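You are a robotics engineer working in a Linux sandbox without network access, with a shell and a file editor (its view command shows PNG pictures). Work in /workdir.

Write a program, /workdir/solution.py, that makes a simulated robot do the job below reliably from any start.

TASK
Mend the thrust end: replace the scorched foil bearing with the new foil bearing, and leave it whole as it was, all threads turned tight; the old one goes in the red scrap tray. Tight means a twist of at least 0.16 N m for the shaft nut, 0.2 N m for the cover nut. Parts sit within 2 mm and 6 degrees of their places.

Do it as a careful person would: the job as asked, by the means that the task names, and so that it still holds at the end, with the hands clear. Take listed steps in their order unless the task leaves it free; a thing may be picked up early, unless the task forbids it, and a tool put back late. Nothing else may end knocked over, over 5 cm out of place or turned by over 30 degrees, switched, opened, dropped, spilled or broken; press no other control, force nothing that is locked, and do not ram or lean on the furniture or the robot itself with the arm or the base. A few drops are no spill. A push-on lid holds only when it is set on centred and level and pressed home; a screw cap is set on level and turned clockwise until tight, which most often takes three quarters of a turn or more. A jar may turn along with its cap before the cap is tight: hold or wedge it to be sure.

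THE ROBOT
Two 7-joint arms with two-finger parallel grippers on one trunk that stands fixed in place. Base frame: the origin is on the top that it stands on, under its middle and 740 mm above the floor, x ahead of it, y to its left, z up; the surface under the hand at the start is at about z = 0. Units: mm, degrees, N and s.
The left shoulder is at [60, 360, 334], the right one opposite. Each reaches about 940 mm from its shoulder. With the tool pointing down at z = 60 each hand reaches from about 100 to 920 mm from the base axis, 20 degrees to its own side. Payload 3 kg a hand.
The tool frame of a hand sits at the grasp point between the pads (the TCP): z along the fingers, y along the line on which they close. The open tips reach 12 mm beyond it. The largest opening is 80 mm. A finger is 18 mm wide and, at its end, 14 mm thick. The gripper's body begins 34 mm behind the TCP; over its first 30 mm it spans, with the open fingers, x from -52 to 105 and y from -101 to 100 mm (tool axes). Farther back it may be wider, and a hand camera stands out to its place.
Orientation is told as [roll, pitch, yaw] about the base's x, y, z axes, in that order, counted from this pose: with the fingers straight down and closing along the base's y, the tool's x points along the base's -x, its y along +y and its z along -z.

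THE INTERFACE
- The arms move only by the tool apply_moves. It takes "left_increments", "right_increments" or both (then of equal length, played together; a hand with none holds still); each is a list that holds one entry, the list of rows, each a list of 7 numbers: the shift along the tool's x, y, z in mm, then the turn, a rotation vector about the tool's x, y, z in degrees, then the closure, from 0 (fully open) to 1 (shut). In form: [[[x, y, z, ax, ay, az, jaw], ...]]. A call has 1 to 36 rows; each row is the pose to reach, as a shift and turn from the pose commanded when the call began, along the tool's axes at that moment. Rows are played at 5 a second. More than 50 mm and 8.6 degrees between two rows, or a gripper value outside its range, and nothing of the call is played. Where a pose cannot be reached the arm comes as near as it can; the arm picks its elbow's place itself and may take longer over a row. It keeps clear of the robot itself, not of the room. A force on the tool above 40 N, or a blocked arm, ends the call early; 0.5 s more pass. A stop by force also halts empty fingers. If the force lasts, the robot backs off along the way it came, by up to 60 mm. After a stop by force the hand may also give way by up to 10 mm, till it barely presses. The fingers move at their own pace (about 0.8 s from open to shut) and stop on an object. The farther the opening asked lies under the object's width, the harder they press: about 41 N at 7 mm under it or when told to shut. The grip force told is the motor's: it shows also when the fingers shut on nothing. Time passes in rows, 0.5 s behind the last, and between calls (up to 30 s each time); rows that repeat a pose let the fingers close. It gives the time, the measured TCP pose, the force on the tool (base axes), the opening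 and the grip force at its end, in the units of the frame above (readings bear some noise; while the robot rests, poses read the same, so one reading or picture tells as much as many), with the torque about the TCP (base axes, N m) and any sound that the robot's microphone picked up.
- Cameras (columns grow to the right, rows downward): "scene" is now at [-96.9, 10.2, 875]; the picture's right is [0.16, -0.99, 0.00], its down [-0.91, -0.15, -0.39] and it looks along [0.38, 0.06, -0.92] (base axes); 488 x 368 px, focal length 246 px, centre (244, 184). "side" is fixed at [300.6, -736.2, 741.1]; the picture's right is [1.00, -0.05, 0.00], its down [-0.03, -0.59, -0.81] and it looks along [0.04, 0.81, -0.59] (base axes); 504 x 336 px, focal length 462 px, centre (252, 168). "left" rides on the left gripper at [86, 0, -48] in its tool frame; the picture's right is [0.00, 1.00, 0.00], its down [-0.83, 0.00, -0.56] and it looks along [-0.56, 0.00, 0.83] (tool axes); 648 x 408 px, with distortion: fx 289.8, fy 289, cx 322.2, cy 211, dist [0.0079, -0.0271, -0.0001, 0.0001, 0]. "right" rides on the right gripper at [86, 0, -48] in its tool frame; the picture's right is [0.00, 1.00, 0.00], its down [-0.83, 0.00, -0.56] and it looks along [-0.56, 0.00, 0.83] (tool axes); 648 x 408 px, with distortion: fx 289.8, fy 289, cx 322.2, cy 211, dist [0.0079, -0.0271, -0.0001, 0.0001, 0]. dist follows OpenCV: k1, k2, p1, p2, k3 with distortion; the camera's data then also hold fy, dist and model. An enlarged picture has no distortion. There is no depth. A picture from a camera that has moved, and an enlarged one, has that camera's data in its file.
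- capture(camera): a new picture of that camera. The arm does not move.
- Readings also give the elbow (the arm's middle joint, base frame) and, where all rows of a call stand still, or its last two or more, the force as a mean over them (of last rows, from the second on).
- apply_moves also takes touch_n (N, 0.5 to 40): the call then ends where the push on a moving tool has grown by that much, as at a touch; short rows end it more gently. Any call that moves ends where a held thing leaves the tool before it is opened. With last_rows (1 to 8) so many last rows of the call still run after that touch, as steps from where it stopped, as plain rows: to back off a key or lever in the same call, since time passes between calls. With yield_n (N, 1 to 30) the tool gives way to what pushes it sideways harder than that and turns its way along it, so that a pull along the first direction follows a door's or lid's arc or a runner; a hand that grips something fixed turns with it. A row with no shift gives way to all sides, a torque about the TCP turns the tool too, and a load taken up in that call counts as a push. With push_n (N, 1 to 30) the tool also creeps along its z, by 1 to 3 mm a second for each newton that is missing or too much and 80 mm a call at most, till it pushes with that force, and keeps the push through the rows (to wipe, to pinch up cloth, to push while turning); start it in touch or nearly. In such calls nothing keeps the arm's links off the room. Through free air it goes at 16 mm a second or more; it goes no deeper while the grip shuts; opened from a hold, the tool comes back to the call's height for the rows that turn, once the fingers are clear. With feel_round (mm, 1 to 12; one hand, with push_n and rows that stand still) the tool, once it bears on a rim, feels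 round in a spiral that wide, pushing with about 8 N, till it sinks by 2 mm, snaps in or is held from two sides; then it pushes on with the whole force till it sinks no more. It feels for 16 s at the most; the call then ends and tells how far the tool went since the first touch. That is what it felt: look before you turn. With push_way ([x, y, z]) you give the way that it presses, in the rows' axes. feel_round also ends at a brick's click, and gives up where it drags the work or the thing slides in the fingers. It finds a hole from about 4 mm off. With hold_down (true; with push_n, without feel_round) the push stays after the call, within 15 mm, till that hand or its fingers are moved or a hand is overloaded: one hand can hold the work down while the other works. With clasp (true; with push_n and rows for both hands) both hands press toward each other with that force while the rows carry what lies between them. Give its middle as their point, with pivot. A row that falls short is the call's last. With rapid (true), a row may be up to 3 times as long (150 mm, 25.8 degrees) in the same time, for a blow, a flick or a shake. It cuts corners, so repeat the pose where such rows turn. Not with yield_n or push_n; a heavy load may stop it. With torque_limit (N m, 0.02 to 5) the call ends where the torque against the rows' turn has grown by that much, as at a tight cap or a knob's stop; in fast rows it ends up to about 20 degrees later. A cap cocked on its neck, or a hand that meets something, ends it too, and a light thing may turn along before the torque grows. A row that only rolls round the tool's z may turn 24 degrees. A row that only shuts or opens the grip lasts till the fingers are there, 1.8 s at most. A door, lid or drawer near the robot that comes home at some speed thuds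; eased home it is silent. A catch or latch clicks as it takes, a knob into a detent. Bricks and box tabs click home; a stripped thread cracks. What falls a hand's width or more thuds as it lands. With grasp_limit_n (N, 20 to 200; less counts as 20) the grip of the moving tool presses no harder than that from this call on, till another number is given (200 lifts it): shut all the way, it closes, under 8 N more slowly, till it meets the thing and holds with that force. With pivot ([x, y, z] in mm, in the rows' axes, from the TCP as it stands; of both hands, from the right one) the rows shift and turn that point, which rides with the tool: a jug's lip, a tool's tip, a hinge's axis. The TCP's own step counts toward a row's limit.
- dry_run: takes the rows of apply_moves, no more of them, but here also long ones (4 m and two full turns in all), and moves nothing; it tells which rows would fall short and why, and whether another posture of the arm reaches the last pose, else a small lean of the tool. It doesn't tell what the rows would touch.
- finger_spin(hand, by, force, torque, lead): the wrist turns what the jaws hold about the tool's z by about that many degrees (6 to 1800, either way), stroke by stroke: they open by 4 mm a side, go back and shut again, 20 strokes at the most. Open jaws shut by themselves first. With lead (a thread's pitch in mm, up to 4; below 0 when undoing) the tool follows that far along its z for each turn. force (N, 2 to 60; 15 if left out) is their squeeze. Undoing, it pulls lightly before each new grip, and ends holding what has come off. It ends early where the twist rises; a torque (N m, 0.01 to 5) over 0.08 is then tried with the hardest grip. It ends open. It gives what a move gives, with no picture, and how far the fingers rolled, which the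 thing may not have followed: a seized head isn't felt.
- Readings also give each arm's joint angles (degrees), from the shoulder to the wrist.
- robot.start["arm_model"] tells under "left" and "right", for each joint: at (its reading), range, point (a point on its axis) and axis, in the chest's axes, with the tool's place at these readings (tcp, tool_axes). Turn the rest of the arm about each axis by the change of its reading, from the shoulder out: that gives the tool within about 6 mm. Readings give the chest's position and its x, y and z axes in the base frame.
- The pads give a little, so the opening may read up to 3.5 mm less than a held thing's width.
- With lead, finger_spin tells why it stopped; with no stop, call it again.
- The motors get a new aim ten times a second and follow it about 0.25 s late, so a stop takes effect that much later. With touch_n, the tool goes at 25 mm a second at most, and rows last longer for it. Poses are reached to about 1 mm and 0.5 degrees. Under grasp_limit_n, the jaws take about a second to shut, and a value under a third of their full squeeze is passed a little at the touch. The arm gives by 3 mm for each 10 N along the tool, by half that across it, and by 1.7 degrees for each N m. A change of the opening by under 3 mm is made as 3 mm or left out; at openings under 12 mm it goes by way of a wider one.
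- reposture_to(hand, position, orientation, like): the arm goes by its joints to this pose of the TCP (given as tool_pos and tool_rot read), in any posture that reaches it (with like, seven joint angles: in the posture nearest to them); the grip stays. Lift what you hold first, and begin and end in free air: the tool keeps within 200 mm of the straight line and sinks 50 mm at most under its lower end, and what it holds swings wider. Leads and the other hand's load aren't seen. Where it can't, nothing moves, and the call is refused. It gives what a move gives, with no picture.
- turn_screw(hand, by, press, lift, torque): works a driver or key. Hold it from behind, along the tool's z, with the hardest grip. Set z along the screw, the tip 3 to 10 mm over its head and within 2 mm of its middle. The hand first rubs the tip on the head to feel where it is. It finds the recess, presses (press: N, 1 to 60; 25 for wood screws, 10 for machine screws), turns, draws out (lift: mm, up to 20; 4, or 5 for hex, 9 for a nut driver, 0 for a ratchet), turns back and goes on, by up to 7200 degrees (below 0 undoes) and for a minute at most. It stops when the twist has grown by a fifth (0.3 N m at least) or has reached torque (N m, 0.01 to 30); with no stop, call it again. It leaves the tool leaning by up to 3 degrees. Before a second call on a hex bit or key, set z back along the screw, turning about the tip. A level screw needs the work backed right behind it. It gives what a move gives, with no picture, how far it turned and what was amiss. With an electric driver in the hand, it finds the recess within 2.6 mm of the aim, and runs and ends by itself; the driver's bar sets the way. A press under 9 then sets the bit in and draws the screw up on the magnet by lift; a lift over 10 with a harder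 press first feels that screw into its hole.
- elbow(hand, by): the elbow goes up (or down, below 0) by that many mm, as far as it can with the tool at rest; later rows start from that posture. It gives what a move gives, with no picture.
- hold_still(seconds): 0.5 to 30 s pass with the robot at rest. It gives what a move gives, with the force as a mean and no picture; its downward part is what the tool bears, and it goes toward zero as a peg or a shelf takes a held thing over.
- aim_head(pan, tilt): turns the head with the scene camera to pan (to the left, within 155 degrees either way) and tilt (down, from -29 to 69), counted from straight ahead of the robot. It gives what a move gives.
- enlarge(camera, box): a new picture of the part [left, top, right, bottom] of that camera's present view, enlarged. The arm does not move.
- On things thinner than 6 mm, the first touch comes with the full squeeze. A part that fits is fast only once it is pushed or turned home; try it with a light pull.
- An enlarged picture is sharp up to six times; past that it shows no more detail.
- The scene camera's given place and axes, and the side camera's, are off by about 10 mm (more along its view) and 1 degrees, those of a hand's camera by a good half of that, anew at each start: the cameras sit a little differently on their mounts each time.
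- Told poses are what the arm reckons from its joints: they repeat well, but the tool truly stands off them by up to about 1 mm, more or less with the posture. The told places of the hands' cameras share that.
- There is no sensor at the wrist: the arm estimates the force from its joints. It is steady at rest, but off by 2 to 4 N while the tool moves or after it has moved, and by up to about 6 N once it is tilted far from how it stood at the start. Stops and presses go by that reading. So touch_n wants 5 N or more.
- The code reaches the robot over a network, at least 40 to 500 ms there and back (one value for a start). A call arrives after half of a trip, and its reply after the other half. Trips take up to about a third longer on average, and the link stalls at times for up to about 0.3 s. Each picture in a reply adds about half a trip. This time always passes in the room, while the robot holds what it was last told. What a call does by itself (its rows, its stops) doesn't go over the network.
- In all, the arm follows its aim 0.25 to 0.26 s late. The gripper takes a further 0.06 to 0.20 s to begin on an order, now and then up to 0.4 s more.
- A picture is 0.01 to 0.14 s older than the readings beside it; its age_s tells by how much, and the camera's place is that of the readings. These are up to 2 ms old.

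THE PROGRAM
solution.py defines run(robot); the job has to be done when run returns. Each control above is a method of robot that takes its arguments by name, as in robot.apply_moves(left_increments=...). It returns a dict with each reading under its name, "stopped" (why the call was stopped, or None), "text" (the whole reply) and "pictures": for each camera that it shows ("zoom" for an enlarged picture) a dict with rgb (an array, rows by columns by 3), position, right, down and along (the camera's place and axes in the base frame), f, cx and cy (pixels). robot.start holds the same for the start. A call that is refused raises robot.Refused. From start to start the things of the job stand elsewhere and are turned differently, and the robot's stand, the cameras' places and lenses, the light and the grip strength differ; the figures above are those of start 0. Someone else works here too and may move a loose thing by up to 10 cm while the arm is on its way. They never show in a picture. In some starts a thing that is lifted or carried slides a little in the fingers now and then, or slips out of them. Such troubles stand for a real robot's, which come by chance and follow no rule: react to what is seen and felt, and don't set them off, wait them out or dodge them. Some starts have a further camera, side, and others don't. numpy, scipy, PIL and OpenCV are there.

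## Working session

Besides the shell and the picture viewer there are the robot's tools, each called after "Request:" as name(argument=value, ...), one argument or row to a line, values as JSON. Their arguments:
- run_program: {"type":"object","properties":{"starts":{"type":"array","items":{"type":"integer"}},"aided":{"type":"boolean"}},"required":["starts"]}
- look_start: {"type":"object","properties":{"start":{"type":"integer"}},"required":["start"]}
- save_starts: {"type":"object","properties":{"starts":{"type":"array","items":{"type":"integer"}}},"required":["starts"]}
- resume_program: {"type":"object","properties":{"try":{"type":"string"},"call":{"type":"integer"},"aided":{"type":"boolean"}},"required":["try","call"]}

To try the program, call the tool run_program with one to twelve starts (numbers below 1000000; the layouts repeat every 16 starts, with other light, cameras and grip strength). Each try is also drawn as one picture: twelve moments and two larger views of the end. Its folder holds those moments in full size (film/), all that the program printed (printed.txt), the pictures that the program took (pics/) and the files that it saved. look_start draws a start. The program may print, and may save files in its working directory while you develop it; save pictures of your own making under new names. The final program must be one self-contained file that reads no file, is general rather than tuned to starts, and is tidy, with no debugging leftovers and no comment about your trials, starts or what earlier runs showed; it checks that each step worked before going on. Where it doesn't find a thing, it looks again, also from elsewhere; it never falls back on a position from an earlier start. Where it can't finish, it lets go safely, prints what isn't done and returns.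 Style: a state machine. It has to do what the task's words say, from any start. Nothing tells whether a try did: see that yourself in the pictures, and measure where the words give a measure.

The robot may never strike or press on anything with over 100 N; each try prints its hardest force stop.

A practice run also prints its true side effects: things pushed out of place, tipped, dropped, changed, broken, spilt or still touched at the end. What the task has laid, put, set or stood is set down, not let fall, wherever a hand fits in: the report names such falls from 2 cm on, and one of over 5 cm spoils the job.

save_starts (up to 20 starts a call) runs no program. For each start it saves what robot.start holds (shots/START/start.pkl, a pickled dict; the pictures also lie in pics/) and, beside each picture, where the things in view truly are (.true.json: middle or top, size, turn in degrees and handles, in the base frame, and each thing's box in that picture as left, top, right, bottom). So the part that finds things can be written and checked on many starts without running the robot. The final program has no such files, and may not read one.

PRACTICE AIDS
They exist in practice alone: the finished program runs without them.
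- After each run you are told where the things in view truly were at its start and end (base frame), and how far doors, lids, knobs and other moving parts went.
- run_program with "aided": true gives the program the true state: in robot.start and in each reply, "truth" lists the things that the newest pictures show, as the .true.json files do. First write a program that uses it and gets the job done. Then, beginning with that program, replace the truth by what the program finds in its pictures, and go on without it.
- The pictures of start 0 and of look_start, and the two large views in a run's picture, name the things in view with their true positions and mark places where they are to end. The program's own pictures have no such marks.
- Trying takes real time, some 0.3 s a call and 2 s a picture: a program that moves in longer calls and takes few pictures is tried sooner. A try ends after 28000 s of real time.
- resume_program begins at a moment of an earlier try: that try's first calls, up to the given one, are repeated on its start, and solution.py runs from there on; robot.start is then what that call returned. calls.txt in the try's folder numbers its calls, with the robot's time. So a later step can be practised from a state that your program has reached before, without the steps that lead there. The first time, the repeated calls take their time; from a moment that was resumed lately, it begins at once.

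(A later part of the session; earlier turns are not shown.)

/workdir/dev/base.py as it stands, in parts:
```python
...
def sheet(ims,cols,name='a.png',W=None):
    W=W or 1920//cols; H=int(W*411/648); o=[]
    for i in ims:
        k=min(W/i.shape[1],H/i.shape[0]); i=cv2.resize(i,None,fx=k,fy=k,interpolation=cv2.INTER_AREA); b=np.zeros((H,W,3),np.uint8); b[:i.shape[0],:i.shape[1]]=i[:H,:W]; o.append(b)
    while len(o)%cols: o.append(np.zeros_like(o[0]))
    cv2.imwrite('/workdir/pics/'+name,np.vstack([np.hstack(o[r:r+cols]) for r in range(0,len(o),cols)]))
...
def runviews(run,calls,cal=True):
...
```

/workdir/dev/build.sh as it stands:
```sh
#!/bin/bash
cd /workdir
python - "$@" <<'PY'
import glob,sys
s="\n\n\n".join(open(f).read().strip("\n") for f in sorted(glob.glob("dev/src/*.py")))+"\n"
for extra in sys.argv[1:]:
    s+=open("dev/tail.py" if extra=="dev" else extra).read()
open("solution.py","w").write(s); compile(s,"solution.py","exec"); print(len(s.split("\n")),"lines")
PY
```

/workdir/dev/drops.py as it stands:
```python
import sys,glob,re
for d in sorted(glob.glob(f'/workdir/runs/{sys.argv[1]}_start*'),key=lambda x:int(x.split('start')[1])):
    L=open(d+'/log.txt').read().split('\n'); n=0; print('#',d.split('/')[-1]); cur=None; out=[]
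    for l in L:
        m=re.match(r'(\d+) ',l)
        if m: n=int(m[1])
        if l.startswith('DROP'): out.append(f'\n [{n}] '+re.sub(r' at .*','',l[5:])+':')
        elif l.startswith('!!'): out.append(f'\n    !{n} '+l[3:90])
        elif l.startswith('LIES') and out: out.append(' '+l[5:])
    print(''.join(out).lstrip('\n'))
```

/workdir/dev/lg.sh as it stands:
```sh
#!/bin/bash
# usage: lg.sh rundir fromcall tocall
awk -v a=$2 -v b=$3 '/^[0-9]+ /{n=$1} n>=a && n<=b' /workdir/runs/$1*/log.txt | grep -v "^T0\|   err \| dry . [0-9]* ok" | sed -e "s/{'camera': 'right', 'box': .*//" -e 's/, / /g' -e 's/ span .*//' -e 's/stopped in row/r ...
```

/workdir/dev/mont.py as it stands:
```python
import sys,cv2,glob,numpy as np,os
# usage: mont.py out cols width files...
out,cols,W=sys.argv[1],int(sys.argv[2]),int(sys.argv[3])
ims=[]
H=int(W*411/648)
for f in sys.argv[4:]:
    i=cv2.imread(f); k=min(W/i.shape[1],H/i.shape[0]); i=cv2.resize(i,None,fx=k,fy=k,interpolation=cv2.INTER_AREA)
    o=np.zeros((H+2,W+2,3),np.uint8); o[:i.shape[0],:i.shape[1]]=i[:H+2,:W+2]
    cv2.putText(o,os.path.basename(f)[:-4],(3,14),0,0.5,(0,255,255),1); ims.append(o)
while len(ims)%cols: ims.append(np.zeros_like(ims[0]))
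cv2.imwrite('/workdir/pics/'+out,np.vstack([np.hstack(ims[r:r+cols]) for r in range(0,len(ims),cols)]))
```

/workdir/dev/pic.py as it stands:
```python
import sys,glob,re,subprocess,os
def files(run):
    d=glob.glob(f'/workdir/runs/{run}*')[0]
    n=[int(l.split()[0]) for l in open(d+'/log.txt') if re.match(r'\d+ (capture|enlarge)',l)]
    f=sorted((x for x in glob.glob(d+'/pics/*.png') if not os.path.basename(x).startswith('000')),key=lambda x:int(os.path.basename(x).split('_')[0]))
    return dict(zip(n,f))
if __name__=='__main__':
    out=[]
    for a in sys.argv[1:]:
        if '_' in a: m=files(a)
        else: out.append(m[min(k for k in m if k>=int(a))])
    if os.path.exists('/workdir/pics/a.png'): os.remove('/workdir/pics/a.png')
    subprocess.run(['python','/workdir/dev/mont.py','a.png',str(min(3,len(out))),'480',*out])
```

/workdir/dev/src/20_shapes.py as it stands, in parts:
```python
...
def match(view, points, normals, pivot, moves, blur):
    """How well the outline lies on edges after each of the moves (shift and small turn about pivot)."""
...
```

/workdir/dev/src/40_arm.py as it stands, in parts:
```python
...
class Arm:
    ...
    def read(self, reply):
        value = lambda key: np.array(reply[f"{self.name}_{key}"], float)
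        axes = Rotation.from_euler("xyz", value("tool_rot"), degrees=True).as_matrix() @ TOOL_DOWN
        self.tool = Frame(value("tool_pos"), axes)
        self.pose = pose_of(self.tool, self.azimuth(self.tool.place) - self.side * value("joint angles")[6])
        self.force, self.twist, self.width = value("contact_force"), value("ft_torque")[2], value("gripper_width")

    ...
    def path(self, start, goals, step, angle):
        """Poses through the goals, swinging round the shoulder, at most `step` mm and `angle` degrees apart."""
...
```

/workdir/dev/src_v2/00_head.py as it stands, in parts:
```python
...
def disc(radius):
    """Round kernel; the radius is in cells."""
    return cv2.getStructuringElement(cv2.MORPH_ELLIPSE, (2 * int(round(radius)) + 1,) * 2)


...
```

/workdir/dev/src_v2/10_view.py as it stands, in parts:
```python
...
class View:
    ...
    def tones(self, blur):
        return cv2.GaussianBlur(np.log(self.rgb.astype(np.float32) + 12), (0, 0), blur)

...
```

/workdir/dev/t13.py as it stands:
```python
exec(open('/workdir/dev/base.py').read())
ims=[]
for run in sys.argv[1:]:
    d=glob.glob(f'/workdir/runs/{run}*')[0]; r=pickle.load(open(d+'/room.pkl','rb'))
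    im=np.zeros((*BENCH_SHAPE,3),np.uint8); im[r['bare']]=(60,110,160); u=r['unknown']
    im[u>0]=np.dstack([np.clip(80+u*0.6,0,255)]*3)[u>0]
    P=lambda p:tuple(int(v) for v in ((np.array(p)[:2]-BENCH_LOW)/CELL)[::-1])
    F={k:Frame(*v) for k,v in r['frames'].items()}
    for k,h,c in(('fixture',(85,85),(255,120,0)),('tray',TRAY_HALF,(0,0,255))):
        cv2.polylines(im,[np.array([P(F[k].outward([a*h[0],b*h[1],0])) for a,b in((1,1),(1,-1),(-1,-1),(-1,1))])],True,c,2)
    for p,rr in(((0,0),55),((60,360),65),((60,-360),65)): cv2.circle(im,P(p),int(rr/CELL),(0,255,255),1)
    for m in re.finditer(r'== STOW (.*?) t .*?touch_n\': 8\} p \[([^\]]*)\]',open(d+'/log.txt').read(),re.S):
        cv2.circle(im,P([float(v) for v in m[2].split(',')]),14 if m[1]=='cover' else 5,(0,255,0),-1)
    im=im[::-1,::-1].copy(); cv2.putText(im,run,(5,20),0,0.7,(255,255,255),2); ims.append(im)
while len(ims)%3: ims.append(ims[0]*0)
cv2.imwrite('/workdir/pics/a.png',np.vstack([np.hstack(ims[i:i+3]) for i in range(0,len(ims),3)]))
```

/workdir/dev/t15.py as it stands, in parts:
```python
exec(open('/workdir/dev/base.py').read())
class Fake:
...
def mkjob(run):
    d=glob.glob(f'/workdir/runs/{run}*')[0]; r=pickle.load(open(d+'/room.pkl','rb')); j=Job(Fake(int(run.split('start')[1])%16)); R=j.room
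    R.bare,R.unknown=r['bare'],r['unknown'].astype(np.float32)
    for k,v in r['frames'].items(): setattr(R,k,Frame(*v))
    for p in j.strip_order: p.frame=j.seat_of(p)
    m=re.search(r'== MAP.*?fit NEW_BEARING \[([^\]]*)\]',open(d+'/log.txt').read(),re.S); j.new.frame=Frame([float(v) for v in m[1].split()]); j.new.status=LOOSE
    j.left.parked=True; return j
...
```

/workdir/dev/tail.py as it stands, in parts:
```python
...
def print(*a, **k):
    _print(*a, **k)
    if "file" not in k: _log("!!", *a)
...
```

Request:
run_program(
  starts=[0,1,3,5,9,12],
  aided=true,
)

```text
start 0: the program ran to its end; ended at 2017 s after 1318 calls; force stops 1, the hardest at 40 N; side effects: thrust runner is still touched; picture: runs/023_start0/film.png
truly, at the start (base frame, mm): new foil bearing middle [301.0, -140.0, 15.0], turned 56.0 degrees; thrust cover middle [260.0, -30.0, 110.0], turned -90.0 degrees; cover nut middle [260.0, 23.0, 135.0], turned -90.0 degrees; cover nut middle [260.0, -83.0, 135.0], turned -90.0 degrees; thrust scrap top [205.0, 213.0, 4.0], turned -76.0 degrees; leaflet middle [552.0, 11.0, 133.0], turned -92.0 degrees
truly, at the end (base frame, mm): new foil bearing middle [260.0, -30.0, 69.0], turned 39.0 degrees; thrust runner middle [405.0, 46.0, 31.0], turned -67.0 degrees; thrust cover middle [473.0, 145.0, 40.0], turned -75.0 degrees; shaft nut middle [303.0, 99.0, 8.0], turned 119.0 degrees; cover nut middle [364.0, -60.0, 8.0], turned 134.0 degrees; cover nut middle [436.0, -254.0, 8.0], turned 65.0 degrees; scorched foil bearing middle [195.0, 209.0, 19.0], turned 113.0 degrees; thrust scrap top [196.0, 222.0, 4.0], turned -73.0 degrees; leaflet middle [578.0, 8.0, 133.0], turned -97.0 degrees; red scrap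 tray middle [196.0, 222.0, 18.0], turned -73.0 degrees; size fifty lip seal middle [75.0, -230.0, 5.0], turned -79.0 degrees
unscrew (right cover nut): the held thing left the tool
fetch (runner): the held thing left the tool
fetch (runner): the fingers met something on the way down
stow (runner): the arm was blocked
stow (runner): the arm was blocked
stow (runner): the force on the tool passed its limit at 40 N
stow (runner): the arm was blocked
stow (runner): the arm was blocked
give_up (runner): the arm was blocked
Not done: the runner is in the hand; the shaft nut is lying loose; the cover is lying loose; the right cover nut is lying loose; the left cover nut is lying loose.
retire (runner): the arm was blocked
t 2017.0 real 2136 calls 1318

start 1: the program ran to its end; ended at 1555 s after 820 calls; force stops 1, the hardest at 40 N; side effects: none; picture: runs/023_start1/film.png
truly, at the start (base frame, mm): new foil bearing middle [155.0, 93.0, 15.0], turned -50.0 degrees; thrust cover middle [310.0, 20.0, 110.0], turned -90.0 degrees; cover nut middle [310.0, 73.0, 135.0], turned -90.0 degrees; cover nut middle [310.0, -33.0, 135.0], turned -90.0 degrees; thrust scrap top [300.0, 340.0, 4.0], turned -90.0 degrees; leaflet middle [616.0, 35.0, 133.0], turned -94.0 degrees; red scrap tray middle [300.0, 340.0, 18.0], turned -90.0 degrees
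truly, at the end (base frame, mm): new foil bearing middle [310.0, 20.0, 69.0], turned 152.0 degrees; thrust runner middle [480.0, 95.0, 16.0], turned 149.0 degrees; thrust cover middle [431.0, -134.0, 35.0], turned -150.0 degrees; shaft nut middle [300.0, 270.0, 8.0], turned 28.0 degrees; cover nut middle [313.0, 115.0, 13.0], turned -64.0 degrees; cover nut middle [267.0, 83.0, 23.0], turned -83.0 degrees; scorched foil bearing middle [303.0, 354.0, 19.0], turned -108.0 degrees; thrust scrap top [304.0, 357.0, 4.0], turned -82.0 degrees
stow (right cover nut): the held thing left the tool
stow (right cover nut): the held thing left the tool
stow (right cover nut): the held thing left the tool
stow (right cover nut): the held thing left the tool
fetch (scorched bearing): neither hand can get at it
the new bearing is not where it was
fetch (new bearing): the held thing left the tool
fetch (new bearing): neither hand can get at it
fetch (new bearing): the fingers met something on the way down
seat (new bearing): the held thing left the tool
fetch (runner): neither hand can get at it
fetch (runner): neither hand can get at it
fetch (runner): neither hand can get at it
fetch (runner): neither hand can get at it
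fetch (runner): neither hand can get at it
Not done: the runner is lying loose; the shaft nut is lying loose; the cover is lying loose; the right cover nut is lying loose; the left cover nut is lying loose.
t 1554.6 real 1618 calls 820

start 3: the program ran to its end; ended at 850 s after 380 calls; force stops 0; side effects: none; picture: runs/023_start3/film.png
truly, at the start (base frame, mm): new foil bearing middle [248.0, 129.0, 15.0], turned 146.0 degrees; thrust cover middle [260.0, -30.0, 110.0], turned -90.0 degrees; cover nut middle [260.0, 23.0, 135.0], turned -90.0 degrees; cover nut middle [260.0, -83.0, 135.0], turned -90.0 degrees; thrust scrap top [250.0, 290.0, 4.0], turned -90.0 degrees; leaflet middle [527.0, 80.0, 133.0], turned -105.0 degrees
truly, at the end (base frame, mm): new foil bearing middle [248.0, 129.0, 15.0], turned 146.0 degrees; thrust runner middle [389.0, -194.0, 10.0], turned -110.0 degrees; thrust cover middle [264.0, -634.0, 35.0], turned 6.0 degrees; shaft nut middle [209.0, -144.0, 8.0], turned 83.0 degrees; cover nut middle [330.0, 110.0, 8.0], turned 81.0 degrees; cover nut middle [160.0, 122.0, 8.0], turned -160.0 degrees; scorched foil bearing middle [333.0, -133.0, 21.0], turned 17.0 degrees; thrust scrap top [250.0, 290.0, 4.0], turned -90.0 degrees; size fifty lip seal middle [75.0, -230.0, 5.0], turned -79.0 degrees; leaflet middle [527.0, 80.0, 133.0], turned -105.0 degrees
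plan (right cover nut): the held thing left the tool
search (scorched bearing): it is nowhere to be seen
search (scorched bearing): it is nowhere to be seen
search (scorched bearing): it is nowhere to be seen
search (scorched bearing): it is nowhere to be seen
search (scorched bearing): it is nowhere to be seen
Not done: the scorched bearing is not found; the new bearing is lying loose; the runner is lying loose; the shaft nut is lying loose; the cover is lying loose; the right cover nut is lying loose; the left cover nut is lying loose.
t 850.1 real 960 calls 380

start 5: the program ran to its end; ended at 710 s after 356 calls; force stops 0; side effects: none; picture: runs/023_start5/film.png
truly, at the start (base frame, mm): new foil bearing middle [233.0, 168.0, 15.0], turned -86.0 degrees; thrust cover middle [310.0, 20.0, 110.0], turned -90.0 degrees; cover nut middle [310.0, 73.0, 135.0], turned -90.0 degrees; cover nut middle [310.0, -33.0, 135.0], turned -90.0 degrees; thrust scrap top [300.0, 340.0, 4.0], turned -90.0 degrees; leaflet middle [520.0, -72.0, 133.0], turned -96.0 degrees; red scrap tray middle [300.0, 340.0, 18.0], turned -90.0 degrees
truly, at the end (base frame, mm): new foil bearing middle [233.0, 168.0, 15.0], turned -86.0 degrees; thrust runner middle [280.0, -141.0, 10.0], turned -90.0 degrees; thrust cover middle [391.0, -270.0, 34.0], turned -110.0 degrees; shaft nut middle [334.0, 186.0, 8.0], turned 94.0 degrees; cover nut middle [310.0, 264.0, 8.0], turned 157.0 degrees; cover nut middle [419.0, 309.0, 8.0], turned 150.0 degrees; scorched foil bearing middle [339.0, -181.0, 22.0], turned -137.0 degrees; thrust scrap top [300.0, 343.0, 4.0], turned -90.0 degrees; leaflet middle [530.0, -71.0, 133.0], turned -93.0 degrees; size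 fifty lip seal middle [125.0, -180.0, 5.0], turned -79.0 degrees; size forty-five shim middle [345.0, -440.0, 1.0], turned 81.0 degrees
fetch (scorched bearing): the fingers met something on the way down
the scorched bearing is not where it was
fetch (scorched bearing): the fingers met something on the way down
fetch (scorched bearing): the fingers met something on the way down
fetch (scorched bearing): the fingers met something on the way down
fetch (scorched bearing): the fingers met something on the way down
Not done: the scorched bearing is lying loose; the new bearing is lying loose; the runner is lying loose; the shaft nut is lying loose; the cover is lying loose; the right cover nut is lying loose; the left cover nut is lying loose.
t 710.0 real 822 calls 356

start 9: the program ran to its end; ended at 1149 s after 541 calls; force stops 1, the hardest at 79 N; side effects: thrust worn was dropped, not set down; picture: runs/023_start9/film.png
truly, at the start (base frame, mm): new foil bearing middle [223.0, 107.0, 15.0], turned -119.0 degrees; thrust cover middle [310.0, -30.0, 110.0], turned -90.0 degrees; cover nut middle [310.0, 23.0, 135.0], turned -90.0 degrees; cover nut middle [310.0, -83.0, 135.0], turned -90.0 degrees; thrust scrap top [346.0, 134.0, 4.0], turned 102.0 degrees; leaflet middle [614.0, -18.0, 133.0], turned -95.0 degrees; red scrap tray middle [346.0, 134.0, 18.0], turned 102.0 degrees
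truly, at the end (base frame, mm): 
fetch (scorched bearing): the views from the hand do not agree
fetch (scorched bearing): neither hand can get at it
fetch (scorched bearing): the views from the hand do not agree
fetch (scorched bearing): neither hand can get at it
fetch (scorched bearing): the views from the hand do not agree
Not done: the scorched bearing is lying loose; the new bearing is lying loose; the runner is lying loose; the shaft nut is lying loose; the cover is lying loose; the right cover nut is lying loose; the left cover nut is lying loose.
t 1149.2 real 1354 calls 541

start 12: the program ran to its end; ended at 1533 s after 770 calls; force stops 0; side effects: thrust worn was dropped, not set down; picture: runs/023_start12/film.png
truly, at the start (base frame, mm): new foil bearing middle [308.0, 138.0, 15.0], turned 103.0 degrees; thrust cover middle [260.0, -30.0, 110.0], turned -90.0 degrees; cover nut middle [260.0, 23.0, 135.0], turned -90.0 degrees; cover nut middle [260.0, -83.0, 135.0], turned -90.0 degrees; thrust scrap top [171.0, 156.0, 4.0], turned 53.0 degrees; leaflet middle [527.0, -144.0, 133.0], turned -99.0 degrees
truly, at the end (base frame, mm): 
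the scorched bearing is not where it was
the scorched bearing is not where it was
the scorched bearing is not where it was
the scorched bearing is not where it was
the scorched bearing is not where it was
the scorched bearing is not where it was
the scorched bearing is not where it was
fetch (scorched bearing): the arm was blocked
fetch (scorched bearing): neither hand can get at it
fetch (scorched bearing): neither hand can get at it
the scorched bearing is not where it was
fetch (scorched bearing): neither hand can get at it
search (scorched bearing): out of reach
the scorched bearing is not where it was
the scorched bearing is not where it was
the scorched bearing is not where it was
fetch (scorched bearing): the views from the hand do not agree
Not done: the scorched bearing is lying loose; the new bearing is lying loose; the runner is lying loose; the shaft nut is lying loose; the cover is lying loose; the right cover nut is lying loose; the left cover nut is lying loose.
t 1533.0 real 1751 calls 770
```

```bash
cd /workdir
python dev/drops.py 023 | grep -v "Not done" | awk '{k=$0; sub(/!?[0-9]+ /,"",k); if(k!=p)print; p=k}' | cut -c1-230
```

```text
# 023_start0
    !68 unscrew (right cover nut): the held thing left the tool
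 [90] right cover nut tilted: right(345,-204,8)t0
 [143] left cover nut tilted:
    !153 MOVED leaflet [552.0, 11.0, 133.0] [554.0, 11.0, 133.0] left(365,-59,8)t0
 [167] cover tilted:
    !177 MOVED leaflet [554.0, 11.0, 133.0] [577.0, 8.0, 133.0] cover(385,601,41)t139WRONG[465.0, 144.0, 40.0]t180
 [249] shaft nut tilted: shaft(314,111,8)t0
 [273] runner tilted: runne(318,311,15)t137
 [298] scorched bearing tilted: scorc(315,142,15)t180?
    !341 MOVED red scrap tray [205.0, 213.0, 18.0] [196.0, 222.0, 18.0] scorc(195,209,19)t180
 [373] new bearing tilted: new(351,-232,15)t180? new(384,224,15)t0?
 [424] new bearing plain: new(380,222,15)t0? runne(400,51,14)t136 runne(400,50,14)t136 runne(400,51,14)t136 runne(400,51,14)t136 runne(400,50,15)t136 runne(400,50,14)t136 runne(400,50,15)t136 runne(401,51,14)t136 runne(399,50,15)t
    !1244 fetch (runner): the held thing left the tool runne(404,37,10)t180
    !1263 fetch (runner): the fingers met something on the way down runne(404,37,9)t180
    !1289 stow (runner): the arm was blocked
    !1301 stow (runner): the force on the tool passed its limit at 40 N
    !1307 stow (runner): the arm was blocked
    !1317 give_up (runner): the arm was blocked
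    !1318 retire (runner): the arm was blocked
# 023_start1
 [74] right cover nut tilted: right(310,72,135)t0
    !101 stow (right cover nut): the held thing left the tool right(309,72,136)t0
    !126 stow (right cover nut): the held thing left the tool right(310,72,135)t1
    !151 stow (right cover nut): the held thing left the tool right(310,72,136)t0
    !176 stow (right cover nut): the held thing left the tool right(-10,26,11)t50WRONG[267.0, 83.0, 23.0]t90
 [227] left cover nut tilted: left(313,112,7)t29WRONG[313.0, 115.0, 13.0]t150
 [256] cover tilted: cover(415,-134,34)t89
 [307] shaft nut tilted:
    !317 MOVED red scrap tray [300.0, 340.0, 18.0] [304.0, 357.0, 18.0] shaft(299,269,6)t1
 [330] runner plain: runne(348,187,10)t0
 [352] scorched bearing plain: scorc(322,-25,95)t90WRONG[310.0, 20.0, 83.0]t2
    !367 fetch (scorched bearing): neither hand can get at it scorc(310,20,83)t2
 [413] new bearing tilted: new(196,159,14)t179
    !433 the new bearing is not where it was new(196,158,15)t180
    !451 fetch (new bearing): the held thing left the tool new(197,159,15)t180 new(293,-107,13)t1
 [500] new bearing tilted: new(336,-114,14)t179 new(250,-131,13)t179
    !541 fetch (new bearing): neither hand can get at it new(250,-131,13)t179
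    !562 fetch (new bearing): the fingers met something on the way down new(250,-131,15)t180 new(298,-104,14)t1
    !611 seat (new bearing): the held thing left the tool new(301,-197,15)t180 new(261,-141,21)t64 new(255,-130,14)t0
 [720] runner plain:
    !728 MOVED leaflet [616.0, 35.0, 133.0] [618.0, 35.0, 133.0] runne(479,94,14)t136
    !758 fetch (runner): neither hand can get at it runne(479,94,15)t137
    !773 fetch (runner): neither hand can get at it runne(480,94,14)t137
    !788 fetch (runner): neither hand can get at it runne(480,94,15)t137
    !818 fetch (runner): neither hand can get at it
# 023_start3
    !71 plan (right cover nut): the held thing left the tool right(162,122,8)t0
 [116] left cover nut plain: left(260,24,141)t1
 [166] cover tilted: cover(245,587,54)t137WRONG[264.0, -634.0, 35.0]t89
 [246] shaft nut tilted: shaft(210,-144,8)t180
 [270] runner tilted: runne(390,-193,9)t0
 [295] scorched bearing tilted:
    !314 search (scorched bearing): it is nowhere to be seen
# 023_start5
 [72] right cover nut tilted: right(418,309,8)t0
 [123] left cover nut tilted:
    !133 MOVED red scrap tray [300.0, 340.0, 18.0] [300.0, 343.0, 18.0] left(309,263,8)t0
 [145] cover tilted:
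    !155 MOVED leaflet [520.0, -72.0, 133.0] [530.0, -71.0, 133.0] cover(4,243,41)t148WRONG[393.0, -270.0, 34.0]t90
 [199] shaft nut tilted: shaft(333,185,7)t0
 [221] runner plain: runne(280,-142,10)t0
 [243] scorched bearing plain: scorc(338,-181,21)t64
    !264 fetch (scorched bearing): the fingers met something on the way down scorc(373,-282,12)t96WRONG[339.0, -181.0, 22.0]t65
    !280 the scorched bearing is not where it was scorc(338,-181,22)t65
    !297 fetch (scorched bearing): the fingers met something on the way down scorc(338,-181,22)t65
    !335 fetch (scorched bearing): the fingers met something on the way down scorc(338,-181,21)t64
    !354 fetch (scorched bearing): the fingers met something on the way down
# 023_start9
 [75] right cover nut tilted: right(505,25,8)t0
 [127] left cover nut tilted: left(412,-104,8)t180?
 [151] cover tilted: cover(41,230,45)t148?
 [202] shaft nut plain: shaft(198,620,8)t39?
 [258] runner plain: runne(284,-267,10)t0?
 [279] scorched bearing plain: scorc(355,570,8)t28?
    !358 fetch (scorched bearing): the views from the hand do not agree scorc(323,49,70)t109?
    !390 fetch (scorched bearing): neither hand can get at it scorc(302,570,8)t28?
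    !470 fetch (scorched bearing): the views from the hand do not agree scorc(323,51,63)t108?
    !503 fetch (scorched bearing): neither hand can get at it scorc(336,565,8)t25?
    !539 fetch (scorched bearing): the views from the hand do not agree
# 023_start12
 [69] right cover nut plain: right(391,46,8)t180?
 [117] left cover nut tilted: left(363,-42,7)t178?
 [153] cover tilted: cover(312,-296,40)t0?
 [202] shaft nut plain: shaft(316,-128,6)t1?
 [225] runner tilted: runne(431,138,10)t0?
 [251] scorched bearing tilted: scorc(243,52,101)t65?
    !283 the scorched bearing is not where it was scorc(252,34,107)t58?
    !295 the scorched bearing is not where it was scorc(256,38,103)t56?
    !308 the scorched bearing is not where it was scorc(252,38,110)t55?
    !320 the scorched bearing is not where it was scorc(250,49,99)t55?
    !332 the scorched bearing is not where it was scorc(260,48,102)t58?
    !344 the scorched bearing is not where it was scorc(262,61,90)t57?
    !387 the scorched bearing is not where it was scorc(250,-317,25)t90?
    !425 fetch (scorched bearing): the arm was blocked scorc(272,-333,18)t69?
    !499 fetch (scorched bearing): neither hand can get at it scorc(66,-288,22)t65?
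    !593 fetch (scorched bearing): neither hand can get at it scorc(230,98,25)t70?
    !617 the scorched bearing is not where it was scorc(231,623,25)t90?
    !629 fetch (scorched bearing): neither hand can get at it
    !640 search (scorched bearing): out of reach scorc(254,68,74)t57?
    !662 the scorched bearing is not where it was scorc(262,58,92)t57?
    !710 the scorched bearing is not where it was scorc(264,38,115)t57?
    !722 the scorched bearing is not where it was scorc(250,-317,25)t90?
    !768 fetch (scorched bearing): the views from the hand do not agree
```

```bash
cd /workdir; cat > dev/lastpic.py <<'E'
# pictures at the LIES lines of a run: prints call numbers
import sys,glob,re
for run in sys.argv[1:]:
    d=glob.glob(f'/workdir/runs/{run}')[0]; n=0; o=[]
    for l in open(d+'/log.txt'):
        m=re.match(r'(\d+) (capture|enlarge)',l)
        if m: n=int(m[1])
        if l.startswith('LIES'): o.append(f'{n}:{l[5:10]}')
    print(run,*o[:22])
E
python dev/lastpic.py 023_start0 023_start1 023_start3 023_start5 023_start9 023_start12; sed -i "s/str(min(3,len(out))),'480'/str(min(4 if len(out)>9 else 3,len(out))),'400' if len(out)>9 else '480'/" dev/pic.py
```

```text
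023_start0 104:right 157:left( 211:cover 263:shaft 287:runne 312:scorc 359:scorc 387:new(3 413:new(3 437:new(3 484:runne 509:runne 534:runne 559:runne 584:runne 609:runne 634:runne 659:runne 684:runne 709:runne 734:runne 759:runne
023_start1 89:right 114:right 139:right 164:right 188:right 245:left( 270:cover 322:shaft 343:runne 365:scorc 380:scorc 427:new(1 441:new(1 462:new(1 487:new(2 514:new(3 539:new(2 554:new(2 573:new(2 599:new(2 622:new(3 662:new(2
023_start3 83:right 138:left( 207:cover 260:shaft 284:runne
023_start5 87:right 134:left( 159:cover 213:shaft 234:runne 256:scorc 276:scorc 289:scorc 308:scorc 327:scorc 346:scorc
023_start9 92:right 141:left( 166:cover 249:shaft 269:runne 337:scorc 388:scorc 449:scorc 501:scorc 517:scorc
023_start12 82:right 143:left( 167:cover 215:shaft 239:runne 279:scorc 291:scorc 303:scorc 316:scorc 328:scorc 340:scorc 383:scorc 410:scorc 437:scorc 511:scorc 613:scorc 626:scorc 658:scorc 706:scorc 718:scorc 745:scorc
```

```bash
cd /workdir; python dev/pic.py 023_start0 211 312 484 023_start1 188 245 365 427 023_start5 159 256 276 023_start9 166 249 388 023_start12 279 383 023_start3 302
```

```text
Traceback (most recent call last):
  File "/workdir/dev/pic.py", line 11, in <module>
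    else: out.append(m[min(k for k in m if k>=int(a))])
                       ~~~^^^^^^^^^^^^^^^^^^^^^^^^^^^
ValueError: min() iterable argument is empty
```

```bash
cd /workdir; for r in 023_start0 023_start1 023_start3 023_start5 023_start9 023_start12; do echo $r $(ls runs/$r/pics/*.png | wc -l) $(grep -c "^[0-9]* \(capture\|enlarge\)" runs/$r/log.txt); done; ls -d runs/023_start1*; df -h /workdir | tail -1; ls runs/023_start0/pics | sed -n '1,12p;300,304p'
```

```text
023_start0 316 312
023_start1 216 212
023_start3 86 82
023_start5 91 87
023_start9 202 198
023_start12 205 201
runs/023_start1
runs/023_start12
/dev/vda        252G  3.0G   79G   4% /
000_left.json
000_left.png
000_right.json
000_right.png
000_scene.json
000_scene.png
000_side.json
000_side.png
005_right.json
005_right.png
009_right.json
009_right.png
237_zoom.png
238_zoom.json
238_zoom.png
242_zoom.json
242_zoom.png
```

```bash
cd /workdir; sed -i "s#runs/{run}\*'#runs/{run}'#g" dev/pic.py dev/base.py dev/t13.py dev/t15.py; sed -i 's#runs/$1\*/log#runs/$1/log#' dev/lg.sh; python dev/pic.py 023_start0 211 312 484 023_start1 188 245 365 427 023_start5 159 256 276 023_start9 166 249 388 023_start12 279 383 023_start3 302
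```

```text
Traceback (most recent call last):
  File "/workdir/dev/pic.py", line 11, in <module>
    else: out.append(m[min(k for k in m if k>=int(a))])
                       ~~~^^^^^^^^^^^^^^^^^^^^^^^^^^^
ValueError: min() iterable argument is empty
```

```bash
cd /workdir; python dev/pic.py 023_start0 211 312 484 023_start1 188 245 365 427 023_start5 159 256 276 023_start9 166 249 388 023_start12 279 383 023_start3 301 2>&1 | tail -1; python - <<'E'
import sys; sys.path.insert(0,'/workdir/dev')
from pic import files
for r in "023_start0 023_start1 023_start3 023_start5 023_start9 023_start12".split(): m=files(r); print(r,len(m),max(m))
E
```

```text
ValueError: min() iterable argument is empty
023_start0 312 1316
023_start1 212 816
023_start3 82 288
023_start5 87 352
023_start9 198 539
023_start12 201 768
```

```bash
cd /workdir; python dev/pic.py 023_start0 211 312 484 023_start1 188 245 365 427 023_start5 159 256 276 023_start9 166 249 388 023_start12 279 383 023_start0 1261 && ls -la pics/a.png; dev/lg.sh 023_start3 291 304 230
```

```text
-rw-r--r-- 1 agent agent 2230226 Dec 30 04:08 pics/a.png
291 t=763.4 r n=11 p [260.4 -29.5 104.1] [-0.3 -0.1 49.6] F [0.4 0.5 -2.3] Tz -0.26 w 49.7 g 37.1 
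292 t=766.8 r n=12 p [260.4 -30.0 155.5] [-0.3 -0.1 49.6] F [-2.6 1.1 -2.4] Tz -0.09 w 49.7 g 36.8 
295 t=772.5 r n=16 p [290.2 -189.6 90.8] [0.7 -29.5 59.8] F [-2.9 0.9 0.3] Tz -0.18 w 49.4 g 36.4 
DROP scorched bearing tilted at [ 290. -190. 90.69 60. 26.08 -14.06]
296 t=774.3 r n=4 p [290.4 -189.9 90.3] [1.2 -29.8 59.5] F [-1.1 0.1 1.4] Tz 0.13 w 61.4 g 0.1 
297 t=776.7 r n=3 p [291.0 -189.9 150.4] [0.9 -29.7 59.6] F [-1.5 3.1 1.3] Tz -0.27 w 61.4 g 0.0 
298 t=778.6 r n=2 p [290.8 -189.9 150.2] [1.0 -29.7 59.6] F [-1.6 3.2 1.5] Tz -0.28 w 0.0 g 28.7 
== RECOVER scorched bearing t 778.6 real 900
299 t=780.2 r n=0 {'seconds': 0.5} p [290.8 -189.9 150.2] [1.0 -29.7 59.6] F [-1.4 3.2 1.3] Tz -0.27 w 0.0 g 28.6 
300 t=782.0 r n=2 p [290.8 -189.9 150.1] [1.0 -29.7 59.6] F [-1.4 3.1 1.4] Tz -0.27 w 62.1 g 0.1 
301 t=783.5 r n=2 p [290.6 -190.0 151.1] [1.0 -29.7 59.6] F [-1.3 2.5 1.2] Tz -0.28 w 62.1 g 0.0 
== SEARCH scorched bearing t 783.5 real 903
302 t=784.9 r n=2 p [290.6 -190.0 151.1] [1.0 -29.7 59.6] F [-1.3 2.2 1.4] Tz -0.28 w 62.1 g 0.0 
303 dry r 8 right hand would fall short: row 5 6 7 8 (row 5: joint 5 6 at its end (1 is at the shoulder); short by 32.0 mm and 9.0 degrees; another posture of the arm reaches the last pose)
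304 dry r 16 right hand would fall short: row 7 8 9 10 11 12 13 14 15 16 (row 7: joint 6 7 at its end (1 is at the shoulder); short by 5.0 mm and 3.0 degrees; another posture of the arm reaches the last 
```

View /workdir/pics/a.png

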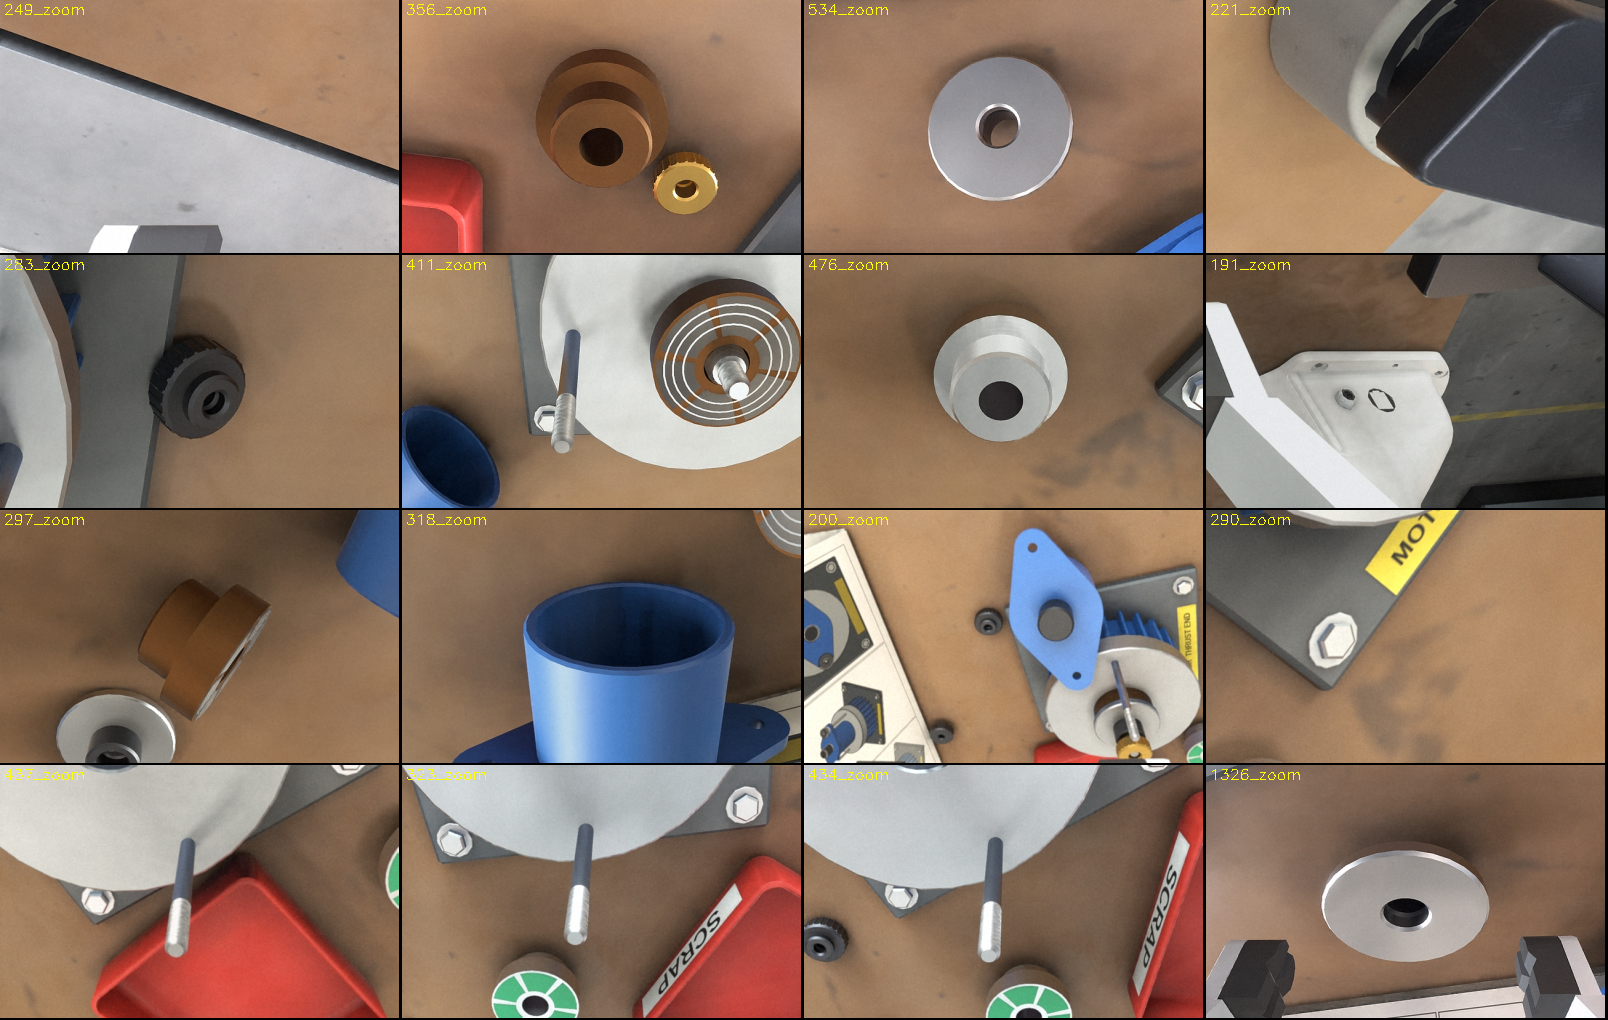

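```bash
cd /workdir; cat > dev/t16.py <<'E'
exec(open('/workdir/dev/base.py').read())
def wides(run):
    m=files(run); c=[k for k in m if m[k].endswith('_right.png')]; return c,runviews(run,c)
def changed(view,ref):
    K=lambda v:np.array([[v.focal[0],0,v.centre[0]],[0,v.focal[1],v.centre[1]],[0,0,1]])
    H=K(view)@view.camera.axes.T@ref.camera.axes@np.linalg.inv(K(ref))
    a=view.tones(1.0); b=cv2.warpPerspective(ref.tones(1.0),H,tuple(view.size),borderMode=cv2.BORDER_REPLICATE)
    off=np.median((a-b).reshape(-1,3),0); b=b+off.astype(np.float32)
    k=disc(1); d=np.maximum(np.maximum(a-cv2.dilate(b,k),cv2.erode(b,k)-a),0)
    return d.max(-1),off
ims=[]
for run in sys.argv[1:]:
    c,vs=wides(run); n=0
    for i in range(5):
        for k,v in list(zip(c,vs))[5:]:
            if np.linalg.norm(v.camera.place-vs[i].camera.place)<3 and np.abs(v.camera.axes-vs[i].camera.axes).max()<0.03:
                d,off=changed(v,vs[i]); print(run,i,k,v.camera.place-vs[i].camera.place,off,np.percentile(d,[50,90,99]).round(2))
                if i in (1,2,3): ims+= [v.rgb[:,:,::-1],cv2.applyColorMap(np.clip(d*400,0,255).astype(np.uint8),cv2.COLORMAP_INFERNO)]
                break
sheet(ims[:12],4,W=480)
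E
python dev/t16.py 023_start9 023_start12
```

```text
Traceback (most recent call last):
  File "/workdir/dev/t16.py", line 20, in <module>
    sheet(ims[:12],4,W=480)
    ~~~~~^^^^^^^^^^^^^^^^^^
  File "<string>", line 20, in sheet
ValueError: need at least one array to concatenate
```

```bash
cd /workdir; python - <<'E'
exec(open('/workdir/dev/t16.py').read().split('ims=[]')[0])
for run in ('023_start9','023_start12','023_start0','023_start1'):
    c,vs=wides(run); print(run,[(k,*v.tool.place.round().astype(int).tolist()) for k,v in zip(c,vs) if v.tool.place[2]>380])
E
```

```text
023_start9 [(4, 420, -300, 420), (7, 420, -299, 419), (10, 559, -39, 400), (13, 419, 59, 420), (16, 380, 200, 420), (244, 379, 200, 399), (312, 379, 200, 400), (323, 329, -60, 399), (332, 580, -150, 399), (370, 379, 200, 400), (380, 330, -60, 400), (423, 379, 200, 400), (434, 329, -60, 399), (445, 580, -149, 399), (482, 379, 200, 401), (493, 329, -60, 400)]
023_start12 [(4, 420, -300, 420), (7, 421, -299, 420), (10, 559, -39, 400), (13, 419, 61, 420), (16, 380, 200, 420), (369, 380, 200, 400), (379, 330, -60, 400), (605, 380, 200, 400), (651, 330, -59, 399), (692, 381, 200, 400), (702, 330, -59, 400)]
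023_start0 [(4, 420, -300, 420), (7, 420, -300, 420), (10, 560, -40, 400), (13, 420, 59, 420), (16, 380, 201, 420), (208, 379, 200, 399)]
023_start1 [(4, 420, -300, 420), (7, 419, -301, 420), (10, 561, -41, 400), (13, 421, 59, 420), (16, 380, 200, 420)]
```

```bash
cd /workdir; python - <<'E'
exec(open('/workdir/dev/t16.py').read().split('ims=[]')[0])
ims=[]
for run in ('023_start9','023_start12','023_start1'):
    c,vs=wides(run); used=set(); n=0
    for i in range(len(c)):
        for j in range(len(c)-1,i,-1):
            if i not in used and np.linalg.norm(vs[j].camera.place-vs[i].camera.place)<2 and np.abs(vs[j].camera.axes-vs[i].camera.axes).max()<0.03:
                used.add(j); d,off=changed(vs[j],vs[i]); print(run,c[i],c[j],off,np.percentile(d,[50,90,99]).round(2)); n+=1
                if n<=3: ims+= [vs[j].rgb[:,:,::-1],cv2.applyColorMap(np.clip(d*600,0,255).astype(np.uint8),cv2.COLORMAP_INFERNO)]
                break
sheet(ims[:12],4,W=460)
E
```

```text
023_start9 244 482 [-0.04 -0.04 -0.03] [0.01 0.13 1.21]
023_start9 312 482 [0.1 0.1 0.1] [0.01 0.06 0.57]
023_start9 323 493 [0.05 0.05 0.05] [0.01 0.04 0.14]
023_start9 332 445 [0.05 0.05 0.05] [0.01 0.03 0.06]
023_start9 370 482 [-0.02 -0.02 -0.02] [0.01 0.04 0.24]
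023_start9 380 493 [-0. -0.  0.] [0.01 0.04 0.15]
023_start9 423 482 [0.03 0.03 0.03] [0.01 0.04 0.16]
023_start9 434 493 [-0.03 -0.03 -0.03] [0.01 0.03 0.1 ]
023_start12 369 692 [0.03 0.03 0.03] [0.01 0.04 0.21]
023_start12 379 702 [-0.06 -0.06 -0.05] [0.01 0.04 0.16]
023_start12 605 692 [-0.06 -0.06 -0.06] [0.01 0.05 0.14]
023_start12 651 702 [0.02 0.02 0.02] [0.01 0.04 0.15]
023_start1 108 183 [-0.04 -0.04 -0.04] [0.01 0.03 0.09]
023_start1 133 183 [-0.08 -0.08 -0.08] [0.01 0.03 0.14]
023_start1 158 183 [0.01 0.01 0.01] [0.   0.02 0.07]
023_start1 475 587 [0.04 0.04 0.03] [0.04 0.19 0.27]
023_start1 483 595 [-0. -0. -0.] [0.01 0.11 0.57]
023_start1 767 812 [0.07 0.07 0.07] [0.01 0.05 0.23]
023_start1 797 812 [-0. -0. -0.] [0.   0.02 0.06]
```

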